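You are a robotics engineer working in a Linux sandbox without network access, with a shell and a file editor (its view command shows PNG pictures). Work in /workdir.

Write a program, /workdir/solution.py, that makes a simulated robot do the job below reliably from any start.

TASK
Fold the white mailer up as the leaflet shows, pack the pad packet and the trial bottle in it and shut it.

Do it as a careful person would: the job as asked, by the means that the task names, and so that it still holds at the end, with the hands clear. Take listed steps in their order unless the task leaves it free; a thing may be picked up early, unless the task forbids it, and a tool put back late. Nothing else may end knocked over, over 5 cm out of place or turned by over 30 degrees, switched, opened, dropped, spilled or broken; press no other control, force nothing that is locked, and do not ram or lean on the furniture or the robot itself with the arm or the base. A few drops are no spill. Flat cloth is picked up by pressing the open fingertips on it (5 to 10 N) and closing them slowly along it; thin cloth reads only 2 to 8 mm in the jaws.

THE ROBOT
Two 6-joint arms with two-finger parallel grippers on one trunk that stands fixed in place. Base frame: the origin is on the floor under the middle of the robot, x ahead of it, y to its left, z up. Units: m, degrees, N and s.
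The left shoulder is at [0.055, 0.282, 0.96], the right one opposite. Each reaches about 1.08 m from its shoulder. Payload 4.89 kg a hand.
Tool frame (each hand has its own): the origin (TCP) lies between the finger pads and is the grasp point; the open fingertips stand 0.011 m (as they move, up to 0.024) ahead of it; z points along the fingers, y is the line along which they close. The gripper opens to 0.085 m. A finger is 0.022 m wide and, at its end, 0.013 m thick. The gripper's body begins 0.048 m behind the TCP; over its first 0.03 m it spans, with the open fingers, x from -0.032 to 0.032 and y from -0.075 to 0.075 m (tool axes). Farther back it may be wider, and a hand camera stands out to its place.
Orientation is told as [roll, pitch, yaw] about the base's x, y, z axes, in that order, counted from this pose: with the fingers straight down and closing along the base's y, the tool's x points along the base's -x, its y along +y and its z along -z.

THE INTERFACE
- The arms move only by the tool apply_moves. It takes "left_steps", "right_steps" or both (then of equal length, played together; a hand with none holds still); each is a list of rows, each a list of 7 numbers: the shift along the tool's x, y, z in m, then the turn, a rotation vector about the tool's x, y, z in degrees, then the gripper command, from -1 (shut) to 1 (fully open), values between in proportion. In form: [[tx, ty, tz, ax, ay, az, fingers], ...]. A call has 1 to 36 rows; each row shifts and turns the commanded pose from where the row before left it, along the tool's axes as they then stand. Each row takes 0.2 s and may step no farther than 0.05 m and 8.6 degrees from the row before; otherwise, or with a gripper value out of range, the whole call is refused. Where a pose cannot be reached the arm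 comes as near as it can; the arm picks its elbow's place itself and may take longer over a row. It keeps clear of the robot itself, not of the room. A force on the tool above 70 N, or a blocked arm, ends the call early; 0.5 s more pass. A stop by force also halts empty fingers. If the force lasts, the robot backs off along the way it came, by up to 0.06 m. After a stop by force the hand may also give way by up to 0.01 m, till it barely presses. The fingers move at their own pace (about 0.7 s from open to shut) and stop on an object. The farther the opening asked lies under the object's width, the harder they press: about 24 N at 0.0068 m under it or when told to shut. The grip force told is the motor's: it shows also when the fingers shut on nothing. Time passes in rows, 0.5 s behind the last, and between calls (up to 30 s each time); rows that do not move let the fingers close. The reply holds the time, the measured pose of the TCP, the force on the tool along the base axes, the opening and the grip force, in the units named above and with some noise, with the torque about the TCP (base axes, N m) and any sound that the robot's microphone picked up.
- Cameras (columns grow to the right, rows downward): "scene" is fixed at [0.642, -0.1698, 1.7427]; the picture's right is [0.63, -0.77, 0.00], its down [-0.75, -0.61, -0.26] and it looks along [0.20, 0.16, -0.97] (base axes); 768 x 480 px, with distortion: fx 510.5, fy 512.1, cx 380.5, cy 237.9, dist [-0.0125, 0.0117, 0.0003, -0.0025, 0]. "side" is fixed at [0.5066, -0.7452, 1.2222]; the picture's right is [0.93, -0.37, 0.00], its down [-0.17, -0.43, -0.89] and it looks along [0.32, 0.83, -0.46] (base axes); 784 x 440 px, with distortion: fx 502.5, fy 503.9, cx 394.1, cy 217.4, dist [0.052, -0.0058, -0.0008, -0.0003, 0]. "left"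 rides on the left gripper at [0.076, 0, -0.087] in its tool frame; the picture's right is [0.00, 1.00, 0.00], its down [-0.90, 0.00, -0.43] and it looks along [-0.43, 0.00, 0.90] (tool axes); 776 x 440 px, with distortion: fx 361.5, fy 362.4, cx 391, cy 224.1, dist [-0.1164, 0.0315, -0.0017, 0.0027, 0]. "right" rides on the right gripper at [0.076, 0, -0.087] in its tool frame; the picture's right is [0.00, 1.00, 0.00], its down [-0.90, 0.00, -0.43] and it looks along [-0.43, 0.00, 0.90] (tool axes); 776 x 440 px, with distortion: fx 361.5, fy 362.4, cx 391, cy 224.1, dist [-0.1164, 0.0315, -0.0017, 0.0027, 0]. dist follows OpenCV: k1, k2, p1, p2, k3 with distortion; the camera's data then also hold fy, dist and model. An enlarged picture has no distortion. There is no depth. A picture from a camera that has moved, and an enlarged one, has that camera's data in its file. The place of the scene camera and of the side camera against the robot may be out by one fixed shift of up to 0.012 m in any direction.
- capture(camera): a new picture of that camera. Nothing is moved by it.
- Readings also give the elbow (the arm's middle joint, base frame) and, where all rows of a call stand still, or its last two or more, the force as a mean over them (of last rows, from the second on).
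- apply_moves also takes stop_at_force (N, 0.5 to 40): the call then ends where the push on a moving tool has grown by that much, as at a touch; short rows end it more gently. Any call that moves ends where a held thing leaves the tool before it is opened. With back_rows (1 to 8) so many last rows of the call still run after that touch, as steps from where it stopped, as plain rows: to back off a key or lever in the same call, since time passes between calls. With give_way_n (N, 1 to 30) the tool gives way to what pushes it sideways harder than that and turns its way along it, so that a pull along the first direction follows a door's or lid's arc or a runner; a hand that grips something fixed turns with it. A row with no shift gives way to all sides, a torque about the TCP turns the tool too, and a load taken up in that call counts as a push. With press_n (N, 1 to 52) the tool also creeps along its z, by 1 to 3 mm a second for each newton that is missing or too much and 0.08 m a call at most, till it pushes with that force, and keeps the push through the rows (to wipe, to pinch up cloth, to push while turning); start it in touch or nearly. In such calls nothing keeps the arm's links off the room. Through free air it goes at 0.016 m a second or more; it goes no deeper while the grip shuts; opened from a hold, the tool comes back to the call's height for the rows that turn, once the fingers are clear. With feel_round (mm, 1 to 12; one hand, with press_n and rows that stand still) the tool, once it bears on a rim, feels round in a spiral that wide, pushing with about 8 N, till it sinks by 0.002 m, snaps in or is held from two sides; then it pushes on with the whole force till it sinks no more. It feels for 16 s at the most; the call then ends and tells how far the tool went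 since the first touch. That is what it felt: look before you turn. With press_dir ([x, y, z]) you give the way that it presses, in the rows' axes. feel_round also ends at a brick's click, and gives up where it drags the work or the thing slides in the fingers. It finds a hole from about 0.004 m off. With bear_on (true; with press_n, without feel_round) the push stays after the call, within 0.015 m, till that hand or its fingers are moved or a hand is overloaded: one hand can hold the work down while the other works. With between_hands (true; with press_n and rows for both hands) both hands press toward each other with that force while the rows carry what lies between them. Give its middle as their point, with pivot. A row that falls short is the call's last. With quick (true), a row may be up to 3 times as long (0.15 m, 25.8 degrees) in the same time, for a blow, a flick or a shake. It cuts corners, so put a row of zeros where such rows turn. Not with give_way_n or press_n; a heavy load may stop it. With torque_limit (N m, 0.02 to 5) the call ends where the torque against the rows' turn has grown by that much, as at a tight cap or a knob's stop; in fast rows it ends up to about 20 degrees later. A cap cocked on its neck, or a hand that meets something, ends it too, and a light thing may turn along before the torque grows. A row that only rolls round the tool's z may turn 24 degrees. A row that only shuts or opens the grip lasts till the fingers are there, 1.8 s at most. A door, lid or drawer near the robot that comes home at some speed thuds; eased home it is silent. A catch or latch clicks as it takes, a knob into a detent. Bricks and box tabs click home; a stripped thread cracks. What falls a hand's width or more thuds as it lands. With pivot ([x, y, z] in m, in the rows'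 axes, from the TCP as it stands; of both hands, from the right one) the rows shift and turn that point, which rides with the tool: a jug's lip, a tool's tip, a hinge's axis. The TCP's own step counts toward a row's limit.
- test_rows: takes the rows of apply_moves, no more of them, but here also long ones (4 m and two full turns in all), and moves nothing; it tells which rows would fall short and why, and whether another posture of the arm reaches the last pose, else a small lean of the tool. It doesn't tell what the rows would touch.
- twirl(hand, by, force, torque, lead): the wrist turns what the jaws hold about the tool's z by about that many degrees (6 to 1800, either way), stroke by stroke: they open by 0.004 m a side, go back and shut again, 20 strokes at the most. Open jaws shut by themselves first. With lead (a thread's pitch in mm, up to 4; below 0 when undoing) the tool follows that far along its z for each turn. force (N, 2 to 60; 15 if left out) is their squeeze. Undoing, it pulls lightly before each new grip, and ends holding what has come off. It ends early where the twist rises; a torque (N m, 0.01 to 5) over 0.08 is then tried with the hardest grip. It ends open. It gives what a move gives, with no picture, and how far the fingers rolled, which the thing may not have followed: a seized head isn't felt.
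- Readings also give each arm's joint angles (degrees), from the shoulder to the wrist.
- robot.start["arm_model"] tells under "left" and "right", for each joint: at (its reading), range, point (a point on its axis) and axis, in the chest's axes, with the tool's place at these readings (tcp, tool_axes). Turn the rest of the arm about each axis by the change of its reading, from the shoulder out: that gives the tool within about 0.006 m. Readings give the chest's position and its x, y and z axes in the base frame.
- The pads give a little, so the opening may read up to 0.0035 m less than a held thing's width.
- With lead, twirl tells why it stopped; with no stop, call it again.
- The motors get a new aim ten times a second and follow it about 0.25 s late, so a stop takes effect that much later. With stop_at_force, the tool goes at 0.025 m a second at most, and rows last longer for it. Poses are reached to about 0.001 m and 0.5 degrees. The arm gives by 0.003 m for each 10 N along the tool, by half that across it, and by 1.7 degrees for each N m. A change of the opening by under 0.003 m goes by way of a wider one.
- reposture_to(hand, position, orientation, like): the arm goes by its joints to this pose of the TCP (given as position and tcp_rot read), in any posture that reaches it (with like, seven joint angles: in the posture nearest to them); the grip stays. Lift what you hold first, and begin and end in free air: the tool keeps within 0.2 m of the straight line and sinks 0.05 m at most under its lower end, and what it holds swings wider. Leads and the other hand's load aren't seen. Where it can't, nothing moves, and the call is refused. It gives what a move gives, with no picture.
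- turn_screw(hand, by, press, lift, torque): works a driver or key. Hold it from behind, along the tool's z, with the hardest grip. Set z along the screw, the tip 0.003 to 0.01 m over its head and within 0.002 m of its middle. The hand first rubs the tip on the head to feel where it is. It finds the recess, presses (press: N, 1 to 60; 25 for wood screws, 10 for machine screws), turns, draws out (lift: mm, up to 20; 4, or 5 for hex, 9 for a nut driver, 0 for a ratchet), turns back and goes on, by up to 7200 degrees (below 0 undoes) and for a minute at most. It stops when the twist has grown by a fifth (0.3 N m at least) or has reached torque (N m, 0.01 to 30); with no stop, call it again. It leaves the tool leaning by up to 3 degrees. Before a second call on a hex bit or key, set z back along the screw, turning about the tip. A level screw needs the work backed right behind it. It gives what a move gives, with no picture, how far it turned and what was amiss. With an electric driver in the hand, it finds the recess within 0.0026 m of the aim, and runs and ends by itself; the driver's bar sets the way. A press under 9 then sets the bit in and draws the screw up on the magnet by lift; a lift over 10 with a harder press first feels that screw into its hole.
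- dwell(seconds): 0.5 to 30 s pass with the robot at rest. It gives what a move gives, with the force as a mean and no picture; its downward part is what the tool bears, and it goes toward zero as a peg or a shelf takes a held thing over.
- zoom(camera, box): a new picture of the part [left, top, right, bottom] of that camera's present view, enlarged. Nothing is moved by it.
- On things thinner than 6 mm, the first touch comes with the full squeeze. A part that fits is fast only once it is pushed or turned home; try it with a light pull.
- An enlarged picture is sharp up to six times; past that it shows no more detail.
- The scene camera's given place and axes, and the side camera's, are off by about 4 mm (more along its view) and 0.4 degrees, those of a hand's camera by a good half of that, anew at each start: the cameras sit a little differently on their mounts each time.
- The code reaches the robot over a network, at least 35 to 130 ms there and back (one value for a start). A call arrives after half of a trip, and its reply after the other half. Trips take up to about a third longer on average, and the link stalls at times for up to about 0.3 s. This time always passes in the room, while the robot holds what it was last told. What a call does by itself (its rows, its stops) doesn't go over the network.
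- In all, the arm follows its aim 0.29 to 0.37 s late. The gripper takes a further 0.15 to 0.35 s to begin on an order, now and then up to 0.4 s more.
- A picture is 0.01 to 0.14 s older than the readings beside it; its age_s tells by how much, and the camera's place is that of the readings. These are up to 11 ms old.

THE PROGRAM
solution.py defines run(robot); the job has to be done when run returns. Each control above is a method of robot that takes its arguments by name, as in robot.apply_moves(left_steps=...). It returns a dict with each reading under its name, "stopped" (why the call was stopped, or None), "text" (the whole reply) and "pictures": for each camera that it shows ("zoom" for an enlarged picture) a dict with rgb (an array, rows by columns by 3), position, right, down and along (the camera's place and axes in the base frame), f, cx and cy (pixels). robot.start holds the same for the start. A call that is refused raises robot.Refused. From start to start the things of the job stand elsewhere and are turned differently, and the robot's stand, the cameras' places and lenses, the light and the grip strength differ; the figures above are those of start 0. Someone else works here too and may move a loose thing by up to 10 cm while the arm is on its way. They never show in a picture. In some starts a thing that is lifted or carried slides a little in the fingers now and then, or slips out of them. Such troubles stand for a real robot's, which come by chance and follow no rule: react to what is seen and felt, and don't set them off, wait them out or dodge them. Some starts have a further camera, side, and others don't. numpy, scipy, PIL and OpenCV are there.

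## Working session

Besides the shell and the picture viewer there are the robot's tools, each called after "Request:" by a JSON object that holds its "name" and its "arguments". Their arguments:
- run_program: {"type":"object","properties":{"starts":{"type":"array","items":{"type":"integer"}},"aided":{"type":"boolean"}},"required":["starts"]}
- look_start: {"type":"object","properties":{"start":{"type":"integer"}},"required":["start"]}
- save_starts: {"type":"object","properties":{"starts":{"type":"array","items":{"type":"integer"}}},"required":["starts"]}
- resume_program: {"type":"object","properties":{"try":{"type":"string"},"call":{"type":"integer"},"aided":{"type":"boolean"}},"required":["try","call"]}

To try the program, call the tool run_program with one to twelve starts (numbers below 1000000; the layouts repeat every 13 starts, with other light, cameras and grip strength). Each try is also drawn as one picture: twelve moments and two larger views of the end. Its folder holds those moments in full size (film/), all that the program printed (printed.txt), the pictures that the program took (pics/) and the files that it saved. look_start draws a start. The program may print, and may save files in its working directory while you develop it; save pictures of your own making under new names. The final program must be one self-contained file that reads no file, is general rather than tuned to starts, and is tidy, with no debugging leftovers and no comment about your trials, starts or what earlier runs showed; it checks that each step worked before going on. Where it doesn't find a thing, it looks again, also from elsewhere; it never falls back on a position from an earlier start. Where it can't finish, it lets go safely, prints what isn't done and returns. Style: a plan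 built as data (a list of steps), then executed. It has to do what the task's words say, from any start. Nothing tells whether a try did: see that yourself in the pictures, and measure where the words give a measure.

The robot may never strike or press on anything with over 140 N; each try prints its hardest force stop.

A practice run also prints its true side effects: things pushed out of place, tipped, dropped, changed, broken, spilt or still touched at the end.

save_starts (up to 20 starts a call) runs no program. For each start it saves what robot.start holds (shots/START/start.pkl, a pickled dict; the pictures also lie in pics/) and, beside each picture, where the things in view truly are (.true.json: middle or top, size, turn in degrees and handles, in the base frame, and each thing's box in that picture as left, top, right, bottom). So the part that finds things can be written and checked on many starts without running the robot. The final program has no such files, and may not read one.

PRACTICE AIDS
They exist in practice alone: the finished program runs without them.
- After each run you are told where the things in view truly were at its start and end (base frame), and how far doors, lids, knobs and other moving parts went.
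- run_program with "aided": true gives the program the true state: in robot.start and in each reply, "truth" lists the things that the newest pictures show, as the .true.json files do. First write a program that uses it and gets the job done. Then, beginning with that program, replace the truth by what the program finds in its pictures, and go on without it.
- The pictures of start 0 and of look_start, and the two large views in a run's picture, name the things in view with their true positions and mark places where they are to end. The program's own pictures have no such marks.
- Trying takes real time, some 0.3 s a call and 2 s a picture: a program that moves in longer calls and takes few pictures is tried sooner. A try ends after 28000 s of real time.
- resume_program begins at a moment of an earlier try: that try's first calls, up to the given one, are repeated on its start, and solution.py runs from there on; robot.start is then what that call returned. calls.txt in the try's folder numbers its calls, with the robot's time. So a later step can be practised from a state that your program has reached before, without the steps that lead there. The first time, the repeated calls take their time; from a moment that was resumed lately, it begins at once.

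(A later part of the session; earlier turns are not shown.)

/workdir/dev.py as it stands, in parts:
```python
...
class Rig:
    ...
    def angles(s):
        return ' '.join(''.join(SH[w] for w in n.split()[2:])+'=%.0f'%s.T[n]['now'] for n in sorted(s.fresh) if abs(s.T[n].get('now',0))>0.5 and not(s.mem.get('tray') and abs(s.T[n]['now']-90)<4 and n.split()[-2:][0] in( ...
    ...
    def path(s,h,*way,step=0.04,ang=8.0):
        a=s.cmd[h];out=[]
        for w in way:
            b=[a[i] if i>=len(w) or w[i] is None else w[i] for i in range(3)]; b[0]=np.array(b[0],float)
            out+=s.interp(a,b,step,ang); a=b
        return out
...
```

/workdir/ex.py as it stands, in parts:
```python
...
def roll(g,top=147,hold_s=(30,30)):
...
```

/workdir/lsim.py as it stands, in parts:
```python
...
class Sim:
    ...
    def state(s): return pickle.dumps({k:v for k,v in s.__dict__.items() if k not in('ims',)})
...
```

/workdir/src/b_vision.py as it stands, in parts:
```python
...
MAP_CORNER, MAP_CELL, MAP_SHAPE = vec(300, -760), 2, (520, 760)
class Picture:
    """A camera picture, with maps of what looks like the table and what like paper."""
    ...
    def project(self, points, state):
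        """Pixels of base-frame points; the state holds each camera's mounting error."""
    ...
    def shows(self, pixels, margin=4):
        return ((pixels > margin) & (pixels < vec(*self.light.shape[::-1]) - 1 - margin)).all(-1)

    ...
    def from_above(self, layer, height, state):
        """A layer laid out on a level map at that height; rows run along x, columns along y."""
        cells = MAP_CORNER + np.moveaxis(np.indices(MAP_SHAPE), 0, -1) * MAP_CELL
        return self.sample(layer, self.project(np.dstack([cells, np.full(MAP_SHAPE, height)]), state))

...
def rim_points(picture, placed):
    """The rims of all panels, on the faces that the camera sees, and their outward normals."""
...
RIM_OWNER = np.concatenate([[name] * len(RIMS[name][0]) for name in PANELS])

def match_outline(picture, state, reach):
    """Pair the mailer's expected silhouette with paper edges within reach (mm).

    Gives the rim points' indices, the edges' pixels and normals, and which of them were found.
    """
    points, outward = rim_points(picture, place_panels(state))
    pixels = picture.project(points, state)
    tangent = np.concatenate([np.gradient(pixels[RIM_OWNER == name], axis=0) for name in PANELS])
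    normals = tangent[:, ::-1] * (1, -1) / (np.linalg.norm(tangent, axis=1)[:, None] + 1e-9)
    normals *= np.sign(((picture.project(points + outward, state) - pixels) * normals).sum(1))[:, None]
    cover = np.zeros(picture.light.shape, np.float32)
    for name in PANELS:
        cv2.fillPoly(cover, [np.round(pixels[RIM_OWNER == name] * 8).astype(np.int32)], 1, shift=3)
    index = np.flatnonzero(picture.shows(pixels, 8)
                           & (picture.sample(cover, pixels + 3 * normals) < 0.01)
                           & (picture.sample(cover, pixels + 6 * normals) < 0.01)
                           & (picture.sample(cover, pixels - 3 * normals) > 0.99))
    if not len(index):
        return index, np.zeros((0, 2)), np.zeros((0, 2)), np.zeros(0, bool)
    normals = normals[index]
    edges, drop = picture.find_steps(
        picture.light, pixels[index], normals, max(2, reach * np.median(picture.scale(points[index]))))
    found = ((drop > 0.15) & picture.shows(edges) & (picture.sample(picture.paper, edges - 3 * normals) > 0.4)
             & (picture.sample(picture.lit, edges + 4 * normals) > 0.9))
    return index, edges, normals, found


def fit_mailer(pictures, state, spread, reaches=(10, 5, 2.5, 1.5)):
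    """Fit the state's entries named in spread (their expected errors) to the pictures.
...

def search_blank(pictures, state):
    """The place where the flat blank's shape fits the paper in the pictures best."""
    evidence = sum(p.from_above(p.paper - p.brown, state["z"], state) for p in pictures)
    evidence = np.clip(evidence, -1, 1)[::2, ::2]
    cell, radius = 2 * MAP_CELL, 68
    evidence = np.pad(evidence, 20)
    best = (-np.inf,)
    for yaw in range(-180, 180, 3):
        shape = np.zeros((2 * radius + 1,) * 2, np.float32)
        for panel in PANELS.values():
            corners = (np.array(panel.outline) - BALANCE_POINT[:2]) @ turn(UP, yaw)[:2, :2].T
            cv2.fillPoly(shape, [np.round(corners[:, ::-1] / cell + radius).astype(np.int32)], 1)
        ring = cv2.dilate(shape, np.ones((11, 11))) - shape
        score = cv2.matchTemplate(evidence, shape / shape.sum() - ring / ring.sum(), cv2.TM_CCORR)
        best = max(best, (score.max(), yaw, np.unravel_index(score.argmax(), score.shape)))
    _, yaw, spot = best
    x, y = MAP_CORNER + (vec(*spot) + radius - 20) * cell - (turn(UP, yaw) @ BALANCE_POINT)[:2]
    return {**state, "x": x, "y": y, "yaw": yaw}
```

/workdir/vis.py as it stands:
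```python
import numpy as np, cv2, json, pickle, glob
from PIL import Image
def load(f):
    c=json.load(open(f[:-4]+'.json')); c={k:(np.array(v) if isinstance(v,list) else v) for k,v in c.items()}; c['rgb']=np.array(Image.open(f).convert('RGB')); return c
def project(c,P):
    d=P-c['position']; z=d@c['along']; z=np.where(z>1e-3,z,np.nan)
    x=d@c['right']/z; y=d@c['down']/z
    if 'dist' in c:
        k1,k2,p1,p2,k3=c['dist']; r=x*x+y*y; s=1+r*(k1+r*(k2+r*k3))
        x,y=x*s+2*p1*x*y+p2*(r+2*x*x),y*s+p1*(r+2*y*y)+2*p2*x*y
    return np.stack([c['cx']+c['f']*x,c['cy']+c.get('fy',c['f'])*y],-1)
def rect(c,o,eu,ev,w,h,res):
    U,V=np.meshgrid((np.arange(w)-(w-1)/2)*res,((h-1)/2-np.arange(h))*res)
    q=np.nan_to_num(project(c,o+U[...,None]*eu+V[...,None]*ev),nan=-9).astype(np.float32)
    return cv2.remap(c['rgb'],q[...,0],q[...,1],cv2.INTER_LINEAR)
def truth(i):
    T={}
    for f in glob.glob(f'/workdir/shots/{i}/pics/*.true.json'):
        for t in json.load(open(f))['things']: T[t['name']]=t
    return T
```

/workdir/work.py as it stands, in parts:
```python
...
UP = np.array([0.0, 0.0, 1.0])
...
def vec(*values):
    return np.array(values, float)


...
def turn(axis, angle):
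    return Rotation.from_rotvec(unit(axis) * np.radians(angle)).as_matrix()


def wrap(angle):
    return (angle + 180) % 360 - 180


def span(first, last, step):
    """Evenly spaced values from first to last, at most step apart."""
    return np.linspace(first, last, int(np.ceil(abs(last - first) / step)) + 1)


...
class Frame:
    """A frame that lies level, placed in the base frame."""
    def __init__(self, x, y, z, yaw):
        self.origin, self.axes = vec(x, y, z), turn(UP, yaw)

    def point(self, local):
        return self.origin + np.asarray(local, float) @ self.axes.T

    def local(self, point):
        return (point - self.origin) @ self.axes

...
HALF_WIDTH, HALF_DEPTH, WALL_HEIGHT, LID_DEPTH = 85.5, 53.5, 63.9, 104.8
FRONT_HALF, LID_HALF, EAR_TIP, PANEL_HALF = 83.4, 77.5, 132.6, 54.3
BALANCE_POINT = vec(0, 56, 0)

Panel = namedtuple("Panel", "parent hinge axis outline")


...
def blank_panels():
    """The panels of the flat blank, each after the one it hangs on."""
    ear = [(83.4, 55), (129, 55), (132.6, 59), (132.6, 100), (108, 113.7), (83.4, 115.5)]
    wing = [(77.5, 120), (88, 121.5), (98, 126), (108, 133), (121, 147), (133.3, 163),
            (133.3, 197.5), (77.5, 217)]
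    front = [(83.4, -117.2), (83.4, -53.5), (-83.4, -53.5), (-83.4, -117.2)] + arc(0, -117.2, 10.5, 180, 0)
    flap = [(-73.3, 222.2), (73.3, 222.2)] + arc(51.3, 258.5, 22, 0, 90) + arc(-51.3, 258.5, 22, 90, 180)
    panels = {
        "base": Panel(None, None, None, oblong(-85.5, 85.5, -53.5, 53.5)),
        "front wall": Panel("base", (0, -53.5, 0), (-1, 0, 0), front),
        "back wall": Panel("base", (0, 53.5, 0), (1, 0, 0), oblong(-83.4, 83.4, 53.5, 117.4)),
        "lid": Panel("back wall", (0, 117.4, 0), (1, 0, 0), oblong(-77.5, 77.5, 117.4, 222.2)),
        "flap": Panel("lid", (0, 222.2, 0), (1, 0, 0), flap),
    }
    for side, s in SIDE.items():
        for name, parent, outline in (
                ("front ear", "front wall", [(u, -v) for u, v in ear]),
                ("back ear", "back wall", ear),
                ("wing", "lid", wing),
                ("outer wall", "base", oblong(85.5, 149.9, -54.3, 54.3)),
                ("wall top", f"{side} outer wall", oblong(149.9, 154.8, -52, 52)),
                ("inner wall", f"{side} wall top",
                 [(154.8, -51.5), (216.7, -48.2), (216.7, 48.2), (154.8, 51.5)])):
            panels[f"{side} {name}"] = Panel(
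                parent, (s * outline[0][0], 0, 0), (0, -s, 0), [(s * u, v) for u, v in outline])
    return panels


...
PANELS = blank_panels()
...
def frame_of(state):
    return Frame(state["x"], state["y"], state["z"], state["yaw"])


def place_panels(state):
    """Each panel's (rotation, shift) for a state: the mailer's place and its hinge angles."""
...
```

View /workdir/tmp/m.png

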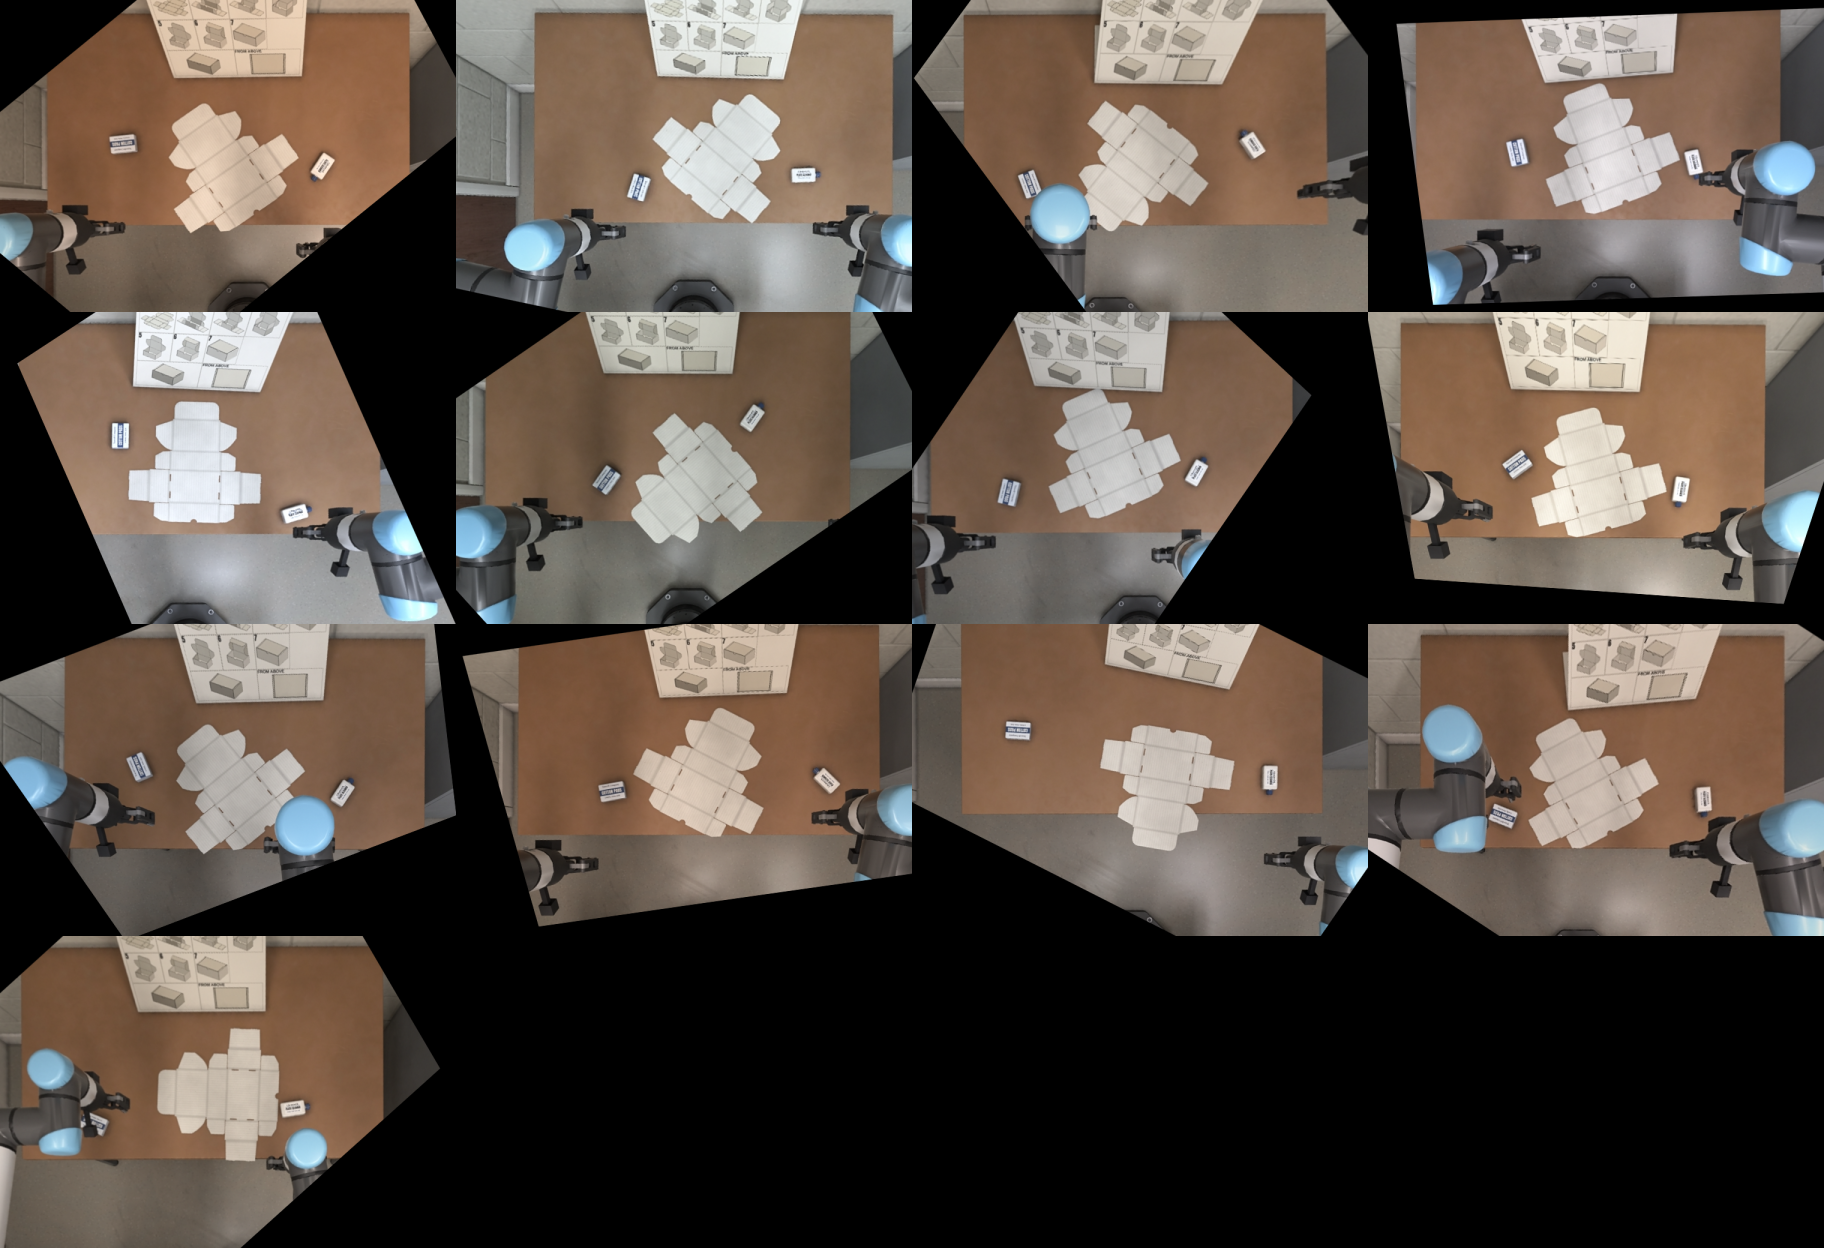

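```bash
cd /workdir
python3 - <<'E'
s=open('src/a_base.py').read()
s=s.replace("""                ("inner wall", f"{side} wall top",
                 [(154.8, -51.5), (216.7, -48.2), (216.7, 48.2), (154.8, 51.5)])):""","""                ("inner wall", f"{side} wall top", inner + [(u, -v) for u, v in inner[::-1]])):""")
s=s.replace("""    front = [(83.4, -117.2)""","""    inner = [(154.8, 51.5), (216.5, 48.2), (216.5, 38), (217.9, 37.9), (217.9, 19.1), (216.5, 19)]
    front = [(83.4, -117.2)""")
s=s.replace("(129, 55), (132.6, 59), (132.6, 100)","(129, 55), (133, 59), (133, 100)")
s=s.replace("FRONT_HALF, LID_HALF, EAR_TIP, PANEL_HALF = 83.4, 77.5, 132.6, 54.3","FRONT_HALF, LID_HALF = 83.4, 77.5")
s=s.replace("BALANCE_POINT = vec(0, 56, 0)\n","BALANCE_POINT = vec(0, 56, 0)\nGOODS = {\"pad packet\": (80, 55), \"trial bottle\": (95, 46)}\nGOODS_HEIGHT = 20\n")
open('src/a_base.py','w').write(s)
s=open('src/b_vision.py').read()
i=s.index('def search_blank')
s=s[:i]+'''def search_mailer(picture, state, yaws):
    """The place and the yaw at which the mailer's silhouette fits the paper in a picture best."""
    cell, radius, border = 2 * MAP_CELL, 70, 24
    evidence = np.pad(picture.from_above(picture.paper - picture.brown, state["z"], state)[::2, ::2], border)
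    best = (-np.inf,)
    for yaw in yaws:
        trial = {**state, "yaw": yaw}
        middle = frame_of(trial).point(BALANCE_POINT)
        points = rim_points(picture, place_panels(trial))[0] - picture.place
        cast = picture.place + points * (middle[2] - picture.place[2]) / points[:, 2:]
        shape = fill_panels((2 * radius + 1,) * 2, (cast - middle)[:, 1::-1] / cell + radius)
        ring = cv2.dilate(shape, np.ones((11, 11))) - shape
        score = cv2.matchTemplate(evidence, shape / shape.sum() - ring / ring.sum(), cv2.TM_CCORR)
        spot = MAP_CORNER + (vec(*np.unravel_index(score.argmax(), score.shape)) + radius - border) * cell
        best = max(best, (score.max(), yaw, *(spot - middle[:2] + (state["x"], state["y"]))))
    return {**state, "yaw": best[1], "x": best[2], "y": best[3]}


def paper_share(pictures, state, angles):
    """How much paper shows where panels would stick out if their hinges stood at these angles."""
    paper = area = 0
    for picture in pictures:
        extra = (silhouette(picture, {**state, **angles}) > cv2.dilate(silhouette(picture, state), np.ones((7, 7))))
        paper += (picture.paper * extra).sum()
        area += ((picture.paper + picture.brown) * extra).sum()
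    return paper / max(area, 1)


def find_edge(pictures, state):
    """The table's front edge: its x at y = 0 and its slant. None if too little of it shows."""
    steps = 0
    for picture in pictures:
        behind, before = (cv2.blur(picture.from_above(layer, state["z"], state), (1, 5))
                          for layer in (picture.brown, 1 - picture.brown))
        steps = steps + np.roll(behind, -3, 0) * np.roll(before, 3, 0)
    y = MAP_CORNER[1] + np.arange(MAP_SHAPE[1]) * MAP_CELL
    rows, columns = np.indices(MAP_SHAPE)
    best = (0,)
    for slant in span(-8, 8, 0.25):
        sheared = np.round(rows - y * np.tan(np.radians(slant)) / MAP_CELL).astype(int) % MAP_SHAPE[0]
        lengths = steps[sheared, columns].sum(1) * MAP_CELL
        best = max(best, (lengths.max(), MAP_CORNER[0] + lengths.argmax() * MAP_CELL, slant))
    return best[1:] if best[0] > 250 else None


def find_goods(picture, state):
    """The things to be packed that lie free on the table, by name, each as a frame with u along it."""
    height = state["z"] + GOODS_HEIGHT / 2
    known = np.maximum(picture.brown, cv2.dilate(silhouette(picture, state), np.ones((5, 5))))
    table = picture.from_above(known, height, state)
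    things = cv2.morphologyEx((table < 0.5).astype(np.uint8), cv2.MORPH_OPEN, np.ones((4, 4)))
    found = {}
    for contour in cv2.findContours(things, cv2.RETR_LIST, cv2.CHAIN_APPROX_NONE)[0]:
        cells = contour[:, 0, ::-1]
        if not 2500 < cv2.contourArea(contour) * MAP_CELL ** 2 < 9000 or cv2.contourArea(contour, True) > 0:
            continue
        points = np.column_stack([MAP_CORNER + cells * MAP_CELL, np.full(len(cells), height)])
        _, (a, b), yaw = cv2.minAreaRect(points[:, :2].astype(np.float32))
        frame = Frame(0, 0, state["z"], yaw if a > b else yaw + 90)
        low, high = np.percentile(frame.local(points), (3, 97), axis=0)
        middle = frame.point((low + high) / 2)
        slant = (middle - picture.place) @ frame.axes
        size = (high - low)[:2] + MAP_CELL - abs(slant[:2] / slant[2]) * GOODS_HEIGHT * 0.7
        misfit, name = min((np.linalg.norm(size - wanted), name) for name, wanted in GOODS.items())
        if misfit < found.get(name, (14,))[0]:
            found[name] = misfit, Frame(*middle[:2], state["z"], frame.yaw)
    return {name: frame for name, (_, frame) in found.items()}


'''
s=s.replace('''    cover = np.zeros(picture.light.shape, np.float32)
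    for name in PANELS:
        cv2.fillPoly(cover, [np.round(pixels[RIM_OWNER == name] * 8).astype(np.int32)], 1, shift=3)
''','''    cover = fill_panels(picture.light.shape, pixels)
''')
s=s.replace('''def match_outline(''','''def fill_panels(shape, pixels):
    """A mask of the panels, given the pixel of each rim point."""
    mask = np.zeros(shape, np.float32)
    for name in PANELS:
        cv2.fillPoly(mask, [np.round(pixels[RIM_OWNER == name] * 8).astype(np.int32)], 1, shift=3)
    return mask


def silhouette(picture, state):
    return fill_panels(picture.light.shape, picture.project(rim_points(picture, place_panels(state))[0], state))


def match_outline(''')
open('src/b_vision.py','w').write(s)
s=open('src/a_base.py').read()
s=s.replace("self.origin, self.axes = vec(x, y, z), turn(UP, yaw)","self.origin, self.yaw, self.axes = vec(x, y, z), yaw, turn(UP, yaw)")
open('src/a_base.py','w').write(s)
E
cat src/*.py > work.py
cat > tmp/t3.py <<'E'
import sys,time; sys.path.insert(0,'/workdir')
from work import *
import vis,pickle
np.set_printoptions(suppress=True)
for i in range(int(sys.argv[1]),int(sys.argv[2])):
    T=vis.truth(i); m=T['white mailer']; st=pickle.load(open(f'shots/{i}/start.pkl','rb')); t=time.time()
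    P=[Picture(c,st['pictures'][c]) for c in('scene','left','right')]
    s=search_mailer(P[0],{'x':0,'y':0,'z':740},range(-180,180,3)); t1=time.time()
    e=lambda s:np.round([s['x']-m['centre'][0]*1000,s['y']-m['centre'][1]*1000,wrap(s['yaw']-m['yaw'])],1)
    sp={'x':20,'y':20,'yaw':5,'z':5}
    for c,(a,b) in(('scene',(8,.4)),('left',(2,.25)),('right',(2,.25))): sp.update({(c,k):a if k<3 else b for k in range(6)})
    f,q=fit_mailer(P,s,sp,(16,8,4,2)); t2=time.time()
    ed=[find_edge([p],f) for p in P]; t3=time.time()
    print(i,e(s),e(f),'z %.1f q %.2f'%(f['z'],q),'t %.1f %.1f %.1f'%(t1-t,t2-t1,t3-t2),[x and np.round(x,2).tolist() for x in ed],round(P[0].place[0]))
    for p in P:
        for n,g in find_goods(p,f).items():
            if n not in T: print('   ??',p.camera,n,g.origin); continue
            print('     ',p.camera,n,np.round((g.origin-np.array(T[n]['centre'])*1000)@turn(UP,T[n]['yaw']),1)[:2],round(wrap(2*(g.yaw-T[n]['yaw']))/2,1),end=';')
    print()
E
python3 tmp/t3.py 0 26
```

```text
0 [1.7 7.1 1. ] [-2.2 -2.7 -0.4] z 742.7 q 0.86 t 1.2 1.0 3.4 [[590.0, 0.0], [586.0, 0.0], [580.0, 0.25]] 642
      scene pad packet [-1.9 -0.6] -0.3;      scene trial bottle [-0.5  0.8] 0.3;      left pad packet [-1.1 -0.5] -0.3;      right trial bottle [-2.2 -0. ] 0.3;
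1 [ 4.5 10.2  1. ] [-2.  -0.8 -0.2] z 739.4 q 0.87 t 1.1 0.6 3.8 [[592.0, -0.25], [586.0, -0.25], [586.0, 0.0]] 654
      scene trial bottle [-2.1 -0.5] 0.6;      scene pad packet [-1.4 -2.1] -0.7;      left pad packet [-1.8 -2.2] -0.1;      right trial bottle [-3. -0.] 0.4;
2 [ -0.5 -10.2   0. ] [ 0.   0.5 -0.1] z 740.5 q 0.89 t 0.9 0.8 3.6 [[590.0, 0.0], [586.0, -0.25], [590.0, 0.25]] 537
      scene trial bottle [3.6 1.7] 0.7;      left pad packet [-3.3 -0.7] 0.2;      right trial bottle [3.7 1.5] -0.1;
3 [18.7  2.9  0. ] [-0.6 -1.3 -0.4] z 742.2 q 0.91 t 1.1 1.0 3.7 [[592.0, 0.0], [584.0, -0.25], [592.0, 0.0]] 658
      scene pad packet [-2.4  0.9] 0.5;      left pad packet [-2.5  0.7] 0.5;      left trial bottle [-2.7 -0.2] -0.2;      right trial bottle [-2.6 -0.3] -0.5;
4 [ 7.1  4.9 -1. ] [-2.2 -0.3  0.4] z 741.6 q 0.87 t 1.1 1.1 4.2 [[590.0, 0.0], [568.0, 0.0], [586.0, 0.0]] 594
      scene pad packet [-1.  1.] 1.0;      scene trial bottle [-1.3  2.7] -0.3;      right pad packet [-1.  2.] 1.0;      right trial bottle [-1.4  2.3] -0.3;
5 [ 7.5 12.4  0. ] [ 1.4  1.3 -0.4] z 739.1 q 0.91 t 1.1 1.1 4.0 [[644.0, 0.0], [640.0, 0.0], [638.0, 0.25]] 694
      scene trial bottle [1.  4.4] 0.3;      left trial bottle [-1.   7.2] 0.0;
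6 [13.8  2.2  1. ] [ 0.  -0.3  0.4] z 742.5 q 0.92 t 1.1 1.1 4.2 [[592.0, 0.0], [588.0, 0.25], [586.0, 0.0]] 611
      scene trial bottle [0.6 3.3] 0.8;      scene pad packet [-2.9 -1. ] 1.0;      left trial bottle [0.5 2.4] 0.3;      left pad packet [-1.2 -1.9] -0.0;      right trial bottle [0.7 4.1] 0.3;
7 [-0.1  3.5  0. ] [-0.9 -1.6  0.3] z 743.3 q 0.92 t 1.3 1.1 3.9 [[588.0, 0.0], [586.0, -0.25], [582.0, 0.0]] 459
      scene pad packet [1.1 0.8] 0.9;      scene trial bottle [-0.5 -1. ] 0.5;      left pad packet [1.5 1.3] 0.0;      right pad packet [-0.2  1. ] 0.9;      right trial bottle [-1.1 -2.2] 0.3;
8 [ 0.5  5.8 -1. ] [-2.   1.3 -0.3] z 743.0 q 0.90 t 1.1 1.0 3.9 [[588.0, 0.25], [588.0, 0.25], [584.0, 0.25]] 480
      scene pad packet [-1.   1.1] 1.2;      scene trial bottle [-0.7  6.4] 1.0;      left pad packet [-0.5  2.1] 1.0;      right pad packet [-0.7  3. ] 0.6;
9 [-3.9  6.4  0. ] [-0.7 -1.6 -0.1] z 741.0 q 0.88 t 1.1 1.0 3.9 [[640.0, 0.0], [632.0, 0.0], [638.0, 0.0]] 640
      scene trial bottle [0.7 0.7] -1.0;      scene pad packet [-0.1  1.7] 0.6;      left pad packet [0.7 1.5] 0.1;      right trial bottle [ 1.4 -0. ] -1.0;
10 [17.3  2.2  1. ] [-1.7 -0.4  0.2] z 743.1 q 0.86 t 1.1 1.0 3.8 [[688.0, 0.0], [670.0, 0.25], [678.0, 0.0]] 634
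      scene pad packet [-0.3 -0.4] 1.1;      scene trial bottle [ 0. -1.] 1.0;      left pad packet [-1.1  1.9] 4.0;      right trial bottle [-2. -1.] 1.0;
11 [ 5.1 -8.4 -1. ] [ 0.3 -1.5  0.1] z 737.5 q 0.93 t 1.1 1.1 3.6 [[588.0, 0.0], [592.0, 0.0], [584.0, 0.0]] 453
      scene trial bottle [-2.2  0.1] 1.0;      left pad packet [ 2.9 -3.2] 1.0;
12 [ 8.1 -3.9 -1. ] [-0.  -1.6 -0.5] z 740.7 q 0.90 t 1.0 0.9 3.5 [[590.0, 0.0], [592.0, -0.25], [584.0, 0.0]] 396
      scene trial bottle [-0.6  1.8] 0.1;      left pad packet [ 1.4 -3.3] -0.2;      right trial bottle [-0.3  2.3] 0.4;
13 [  5.7 -12.9   1. ] [ 1.  -0.4 -0.2] z 741.3 q 0.92 t 0.9 1.1 3.4 [[590.0, -0.25], [592.0, 0.0], [586.0, 0.25]] 520
      scene pad packet [ 0.6 -1.9] 0.0;      scene trial bottle [-1.7 -4.2] 0.3;      left pad packet [ 1.6 -2.2] -0.3;      right trial bottle [-2.8 -5. ] 0.3;
14 [4.5 6.2 1. ] [-2.6 -1.  -0.2] z 741.7 q 0.87 t 1.0 0.7 3.1 [[584.0, -0.25], [584.0, 0.0], [566.0, 0.0]] 361
      scene trial bottle [-2.1 -1.9] -2.0;      scene pad packet [-0.9 -1.6] -0.7;      left pad packet [-0.9 -2. ] -0.4;
15 [15.5 -2.2  0. ] [-0.2  0.4 -0.2] z 741.1 q 0.90 t 0.8 0.7 3.0 [[592.0, 0.0], [592.0, -0.25], [584.0, 0.0]] 831
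      scene trial bottle [1.6 2. ] -0.3;      scene pad packet [-6.7 -0.9] -0.0;      left pad packet [-4.  -0.6] -0.0;      right trial bottle [2.8 1.7] 0.7;
16 [14.7 -9.1  0. ] [-0.6  0.8 -0.2] z 738.6 q 0.86 t 0.8 0.6 2.8 [[592.0, 0.25], [590.0, 0.0], [590.0, 0.0]] 612
      scene pad packet [-2.  -1.5] 0.5;      scene trial bottle [-2.2 -1.3] 1.0;      left pad packet [-1.9 -0.7] 0.5;      right trial bottle [-3.8 -1.9] 0.4;
17 [-0.9  0.9 -1. ] [-2.3 -0.3  0.3] z 741.2 q 0.88 t 1.0 1.1 3.4 [[586.0, 0.0], [588.0, 0.0], [586.0, 0.25]] 423
      scene pad packet [-1. -0.] 1.0;      scene trial bottle [-1.6  1.3] -0.3;      left pad packet [-1.  2.] 1.0;      right trial bottle [-2.   1.7] -0.3;
18 [-0.5 -3.6  0. ] [-0.4  0.1 -0.3] z 739.0 q 0.91 t 0.6 0.5 2.5 [[640.0, 0.0], [640.0, 0.0], [638.0, 0.5]] 611
      scene trial bottle [0.3 2.6] 0.0;      scene pad packet [1.2 1.8] 0.5;      left trial bottle [-1.6  6.1] 0.0;      left pad packet [1.8 4.8] 0.5;      right trial bottle [1.  3.4] 0.0;
19 [ 5.8 -9.8  1. ] [ 1.1 -0.2  0.2] z 739.4 q 0.90 t 0.8 0.6 2.5 [[586.0, 0.0], [592.0, 0.0], [590.0, 0.0]] 279
      left pad packet [-2.7 -2.4] -0.0;      right trial bottle [1.5 4.3] 0.6;
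20 [3.9 3.5 0. ] [-0.5 -0.4  0.4] z 739.2 q 0.89 t 0.7 0.6 2.8 [[588.0, 0.0], [590.0, 0.0], [590.0, 0.0]] 440
      scene pad packet [1.7 1.5] 0.3;      left pad packet [0.7 1.9] 0.4;      right trial bottle [-2.2 -2.1] 0.3;
21 [  8.5 -11.2  -1. ] [-1.   0.2 -0.5] z 739.9 q 0.88 t 0.7 0.6 2.8 [[592.0, 0.0], [588.0, -0.25], [586.0, 0.0]] 884
      scene pad packet [5.  1.3] -0.2;      scene trial bottle [-0.5  1.2] -0.0;      left pad packet [2.5 0.7] 0.2;      right trial bottle [0.  3.1] -0.7;
22 [-11.9  -5.6   0. ] [ 0.8 -0.4 -0.2] z 739.5 q 0.93 t 0.7 0.5 2.5 [[642.0, 0.0], [634.0, 0.0], [634.0, -0.25]] 905
      scene trial bottle [2.8 0.7] -1.0;      scene pad packet [-0.8  5. ] -0.5;      right pad packet [-0.7  3.5] -0.5;
23 [ 9.3 -6.8  1. ] [-0.1 -1.3  0.3] z 738.8 q 0.88 t 0.6 0.5 2.6 [[688.0, 0.0], [682.0, 0.0], [676.0, 0.0]] 539
      scene pad packet [ 0.8 -1.9] -0.6;      scene trial bottle [-2. -1.] 1.0;
24 [ 1.1  3.6 -1. ] [-1.4 -1.3  0.2] z 741.5 q 0.87 t 0.8 0.6 2.5 [[592.0, 0.25], [582.0, 0.0], [586.0, 0.0]] 634
      scene trial bottle [-1.3 -1. ] 0.1;      scene pad packet [ 0.1 -0.5] 0.7;      left pad packet [ 0.8 -1.3] 0.6;      right trial bottle [-2.1 -1.9] -4.0;
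25 [ 4.1  4.1 -1. ] [-2.8  2.  -0.3] z 744.1 q 0.86 t 0.6 0.5 2.4 [[588.0, 0.0], [582.0, 0.0], [582.0, 0.0]] 650
      scene trial bottle [-3.7  0.1] -0.4;      scene pad packet [3.3 2.6] 0.2;      right trial bottle [-4.   0.1] 0.1;
```

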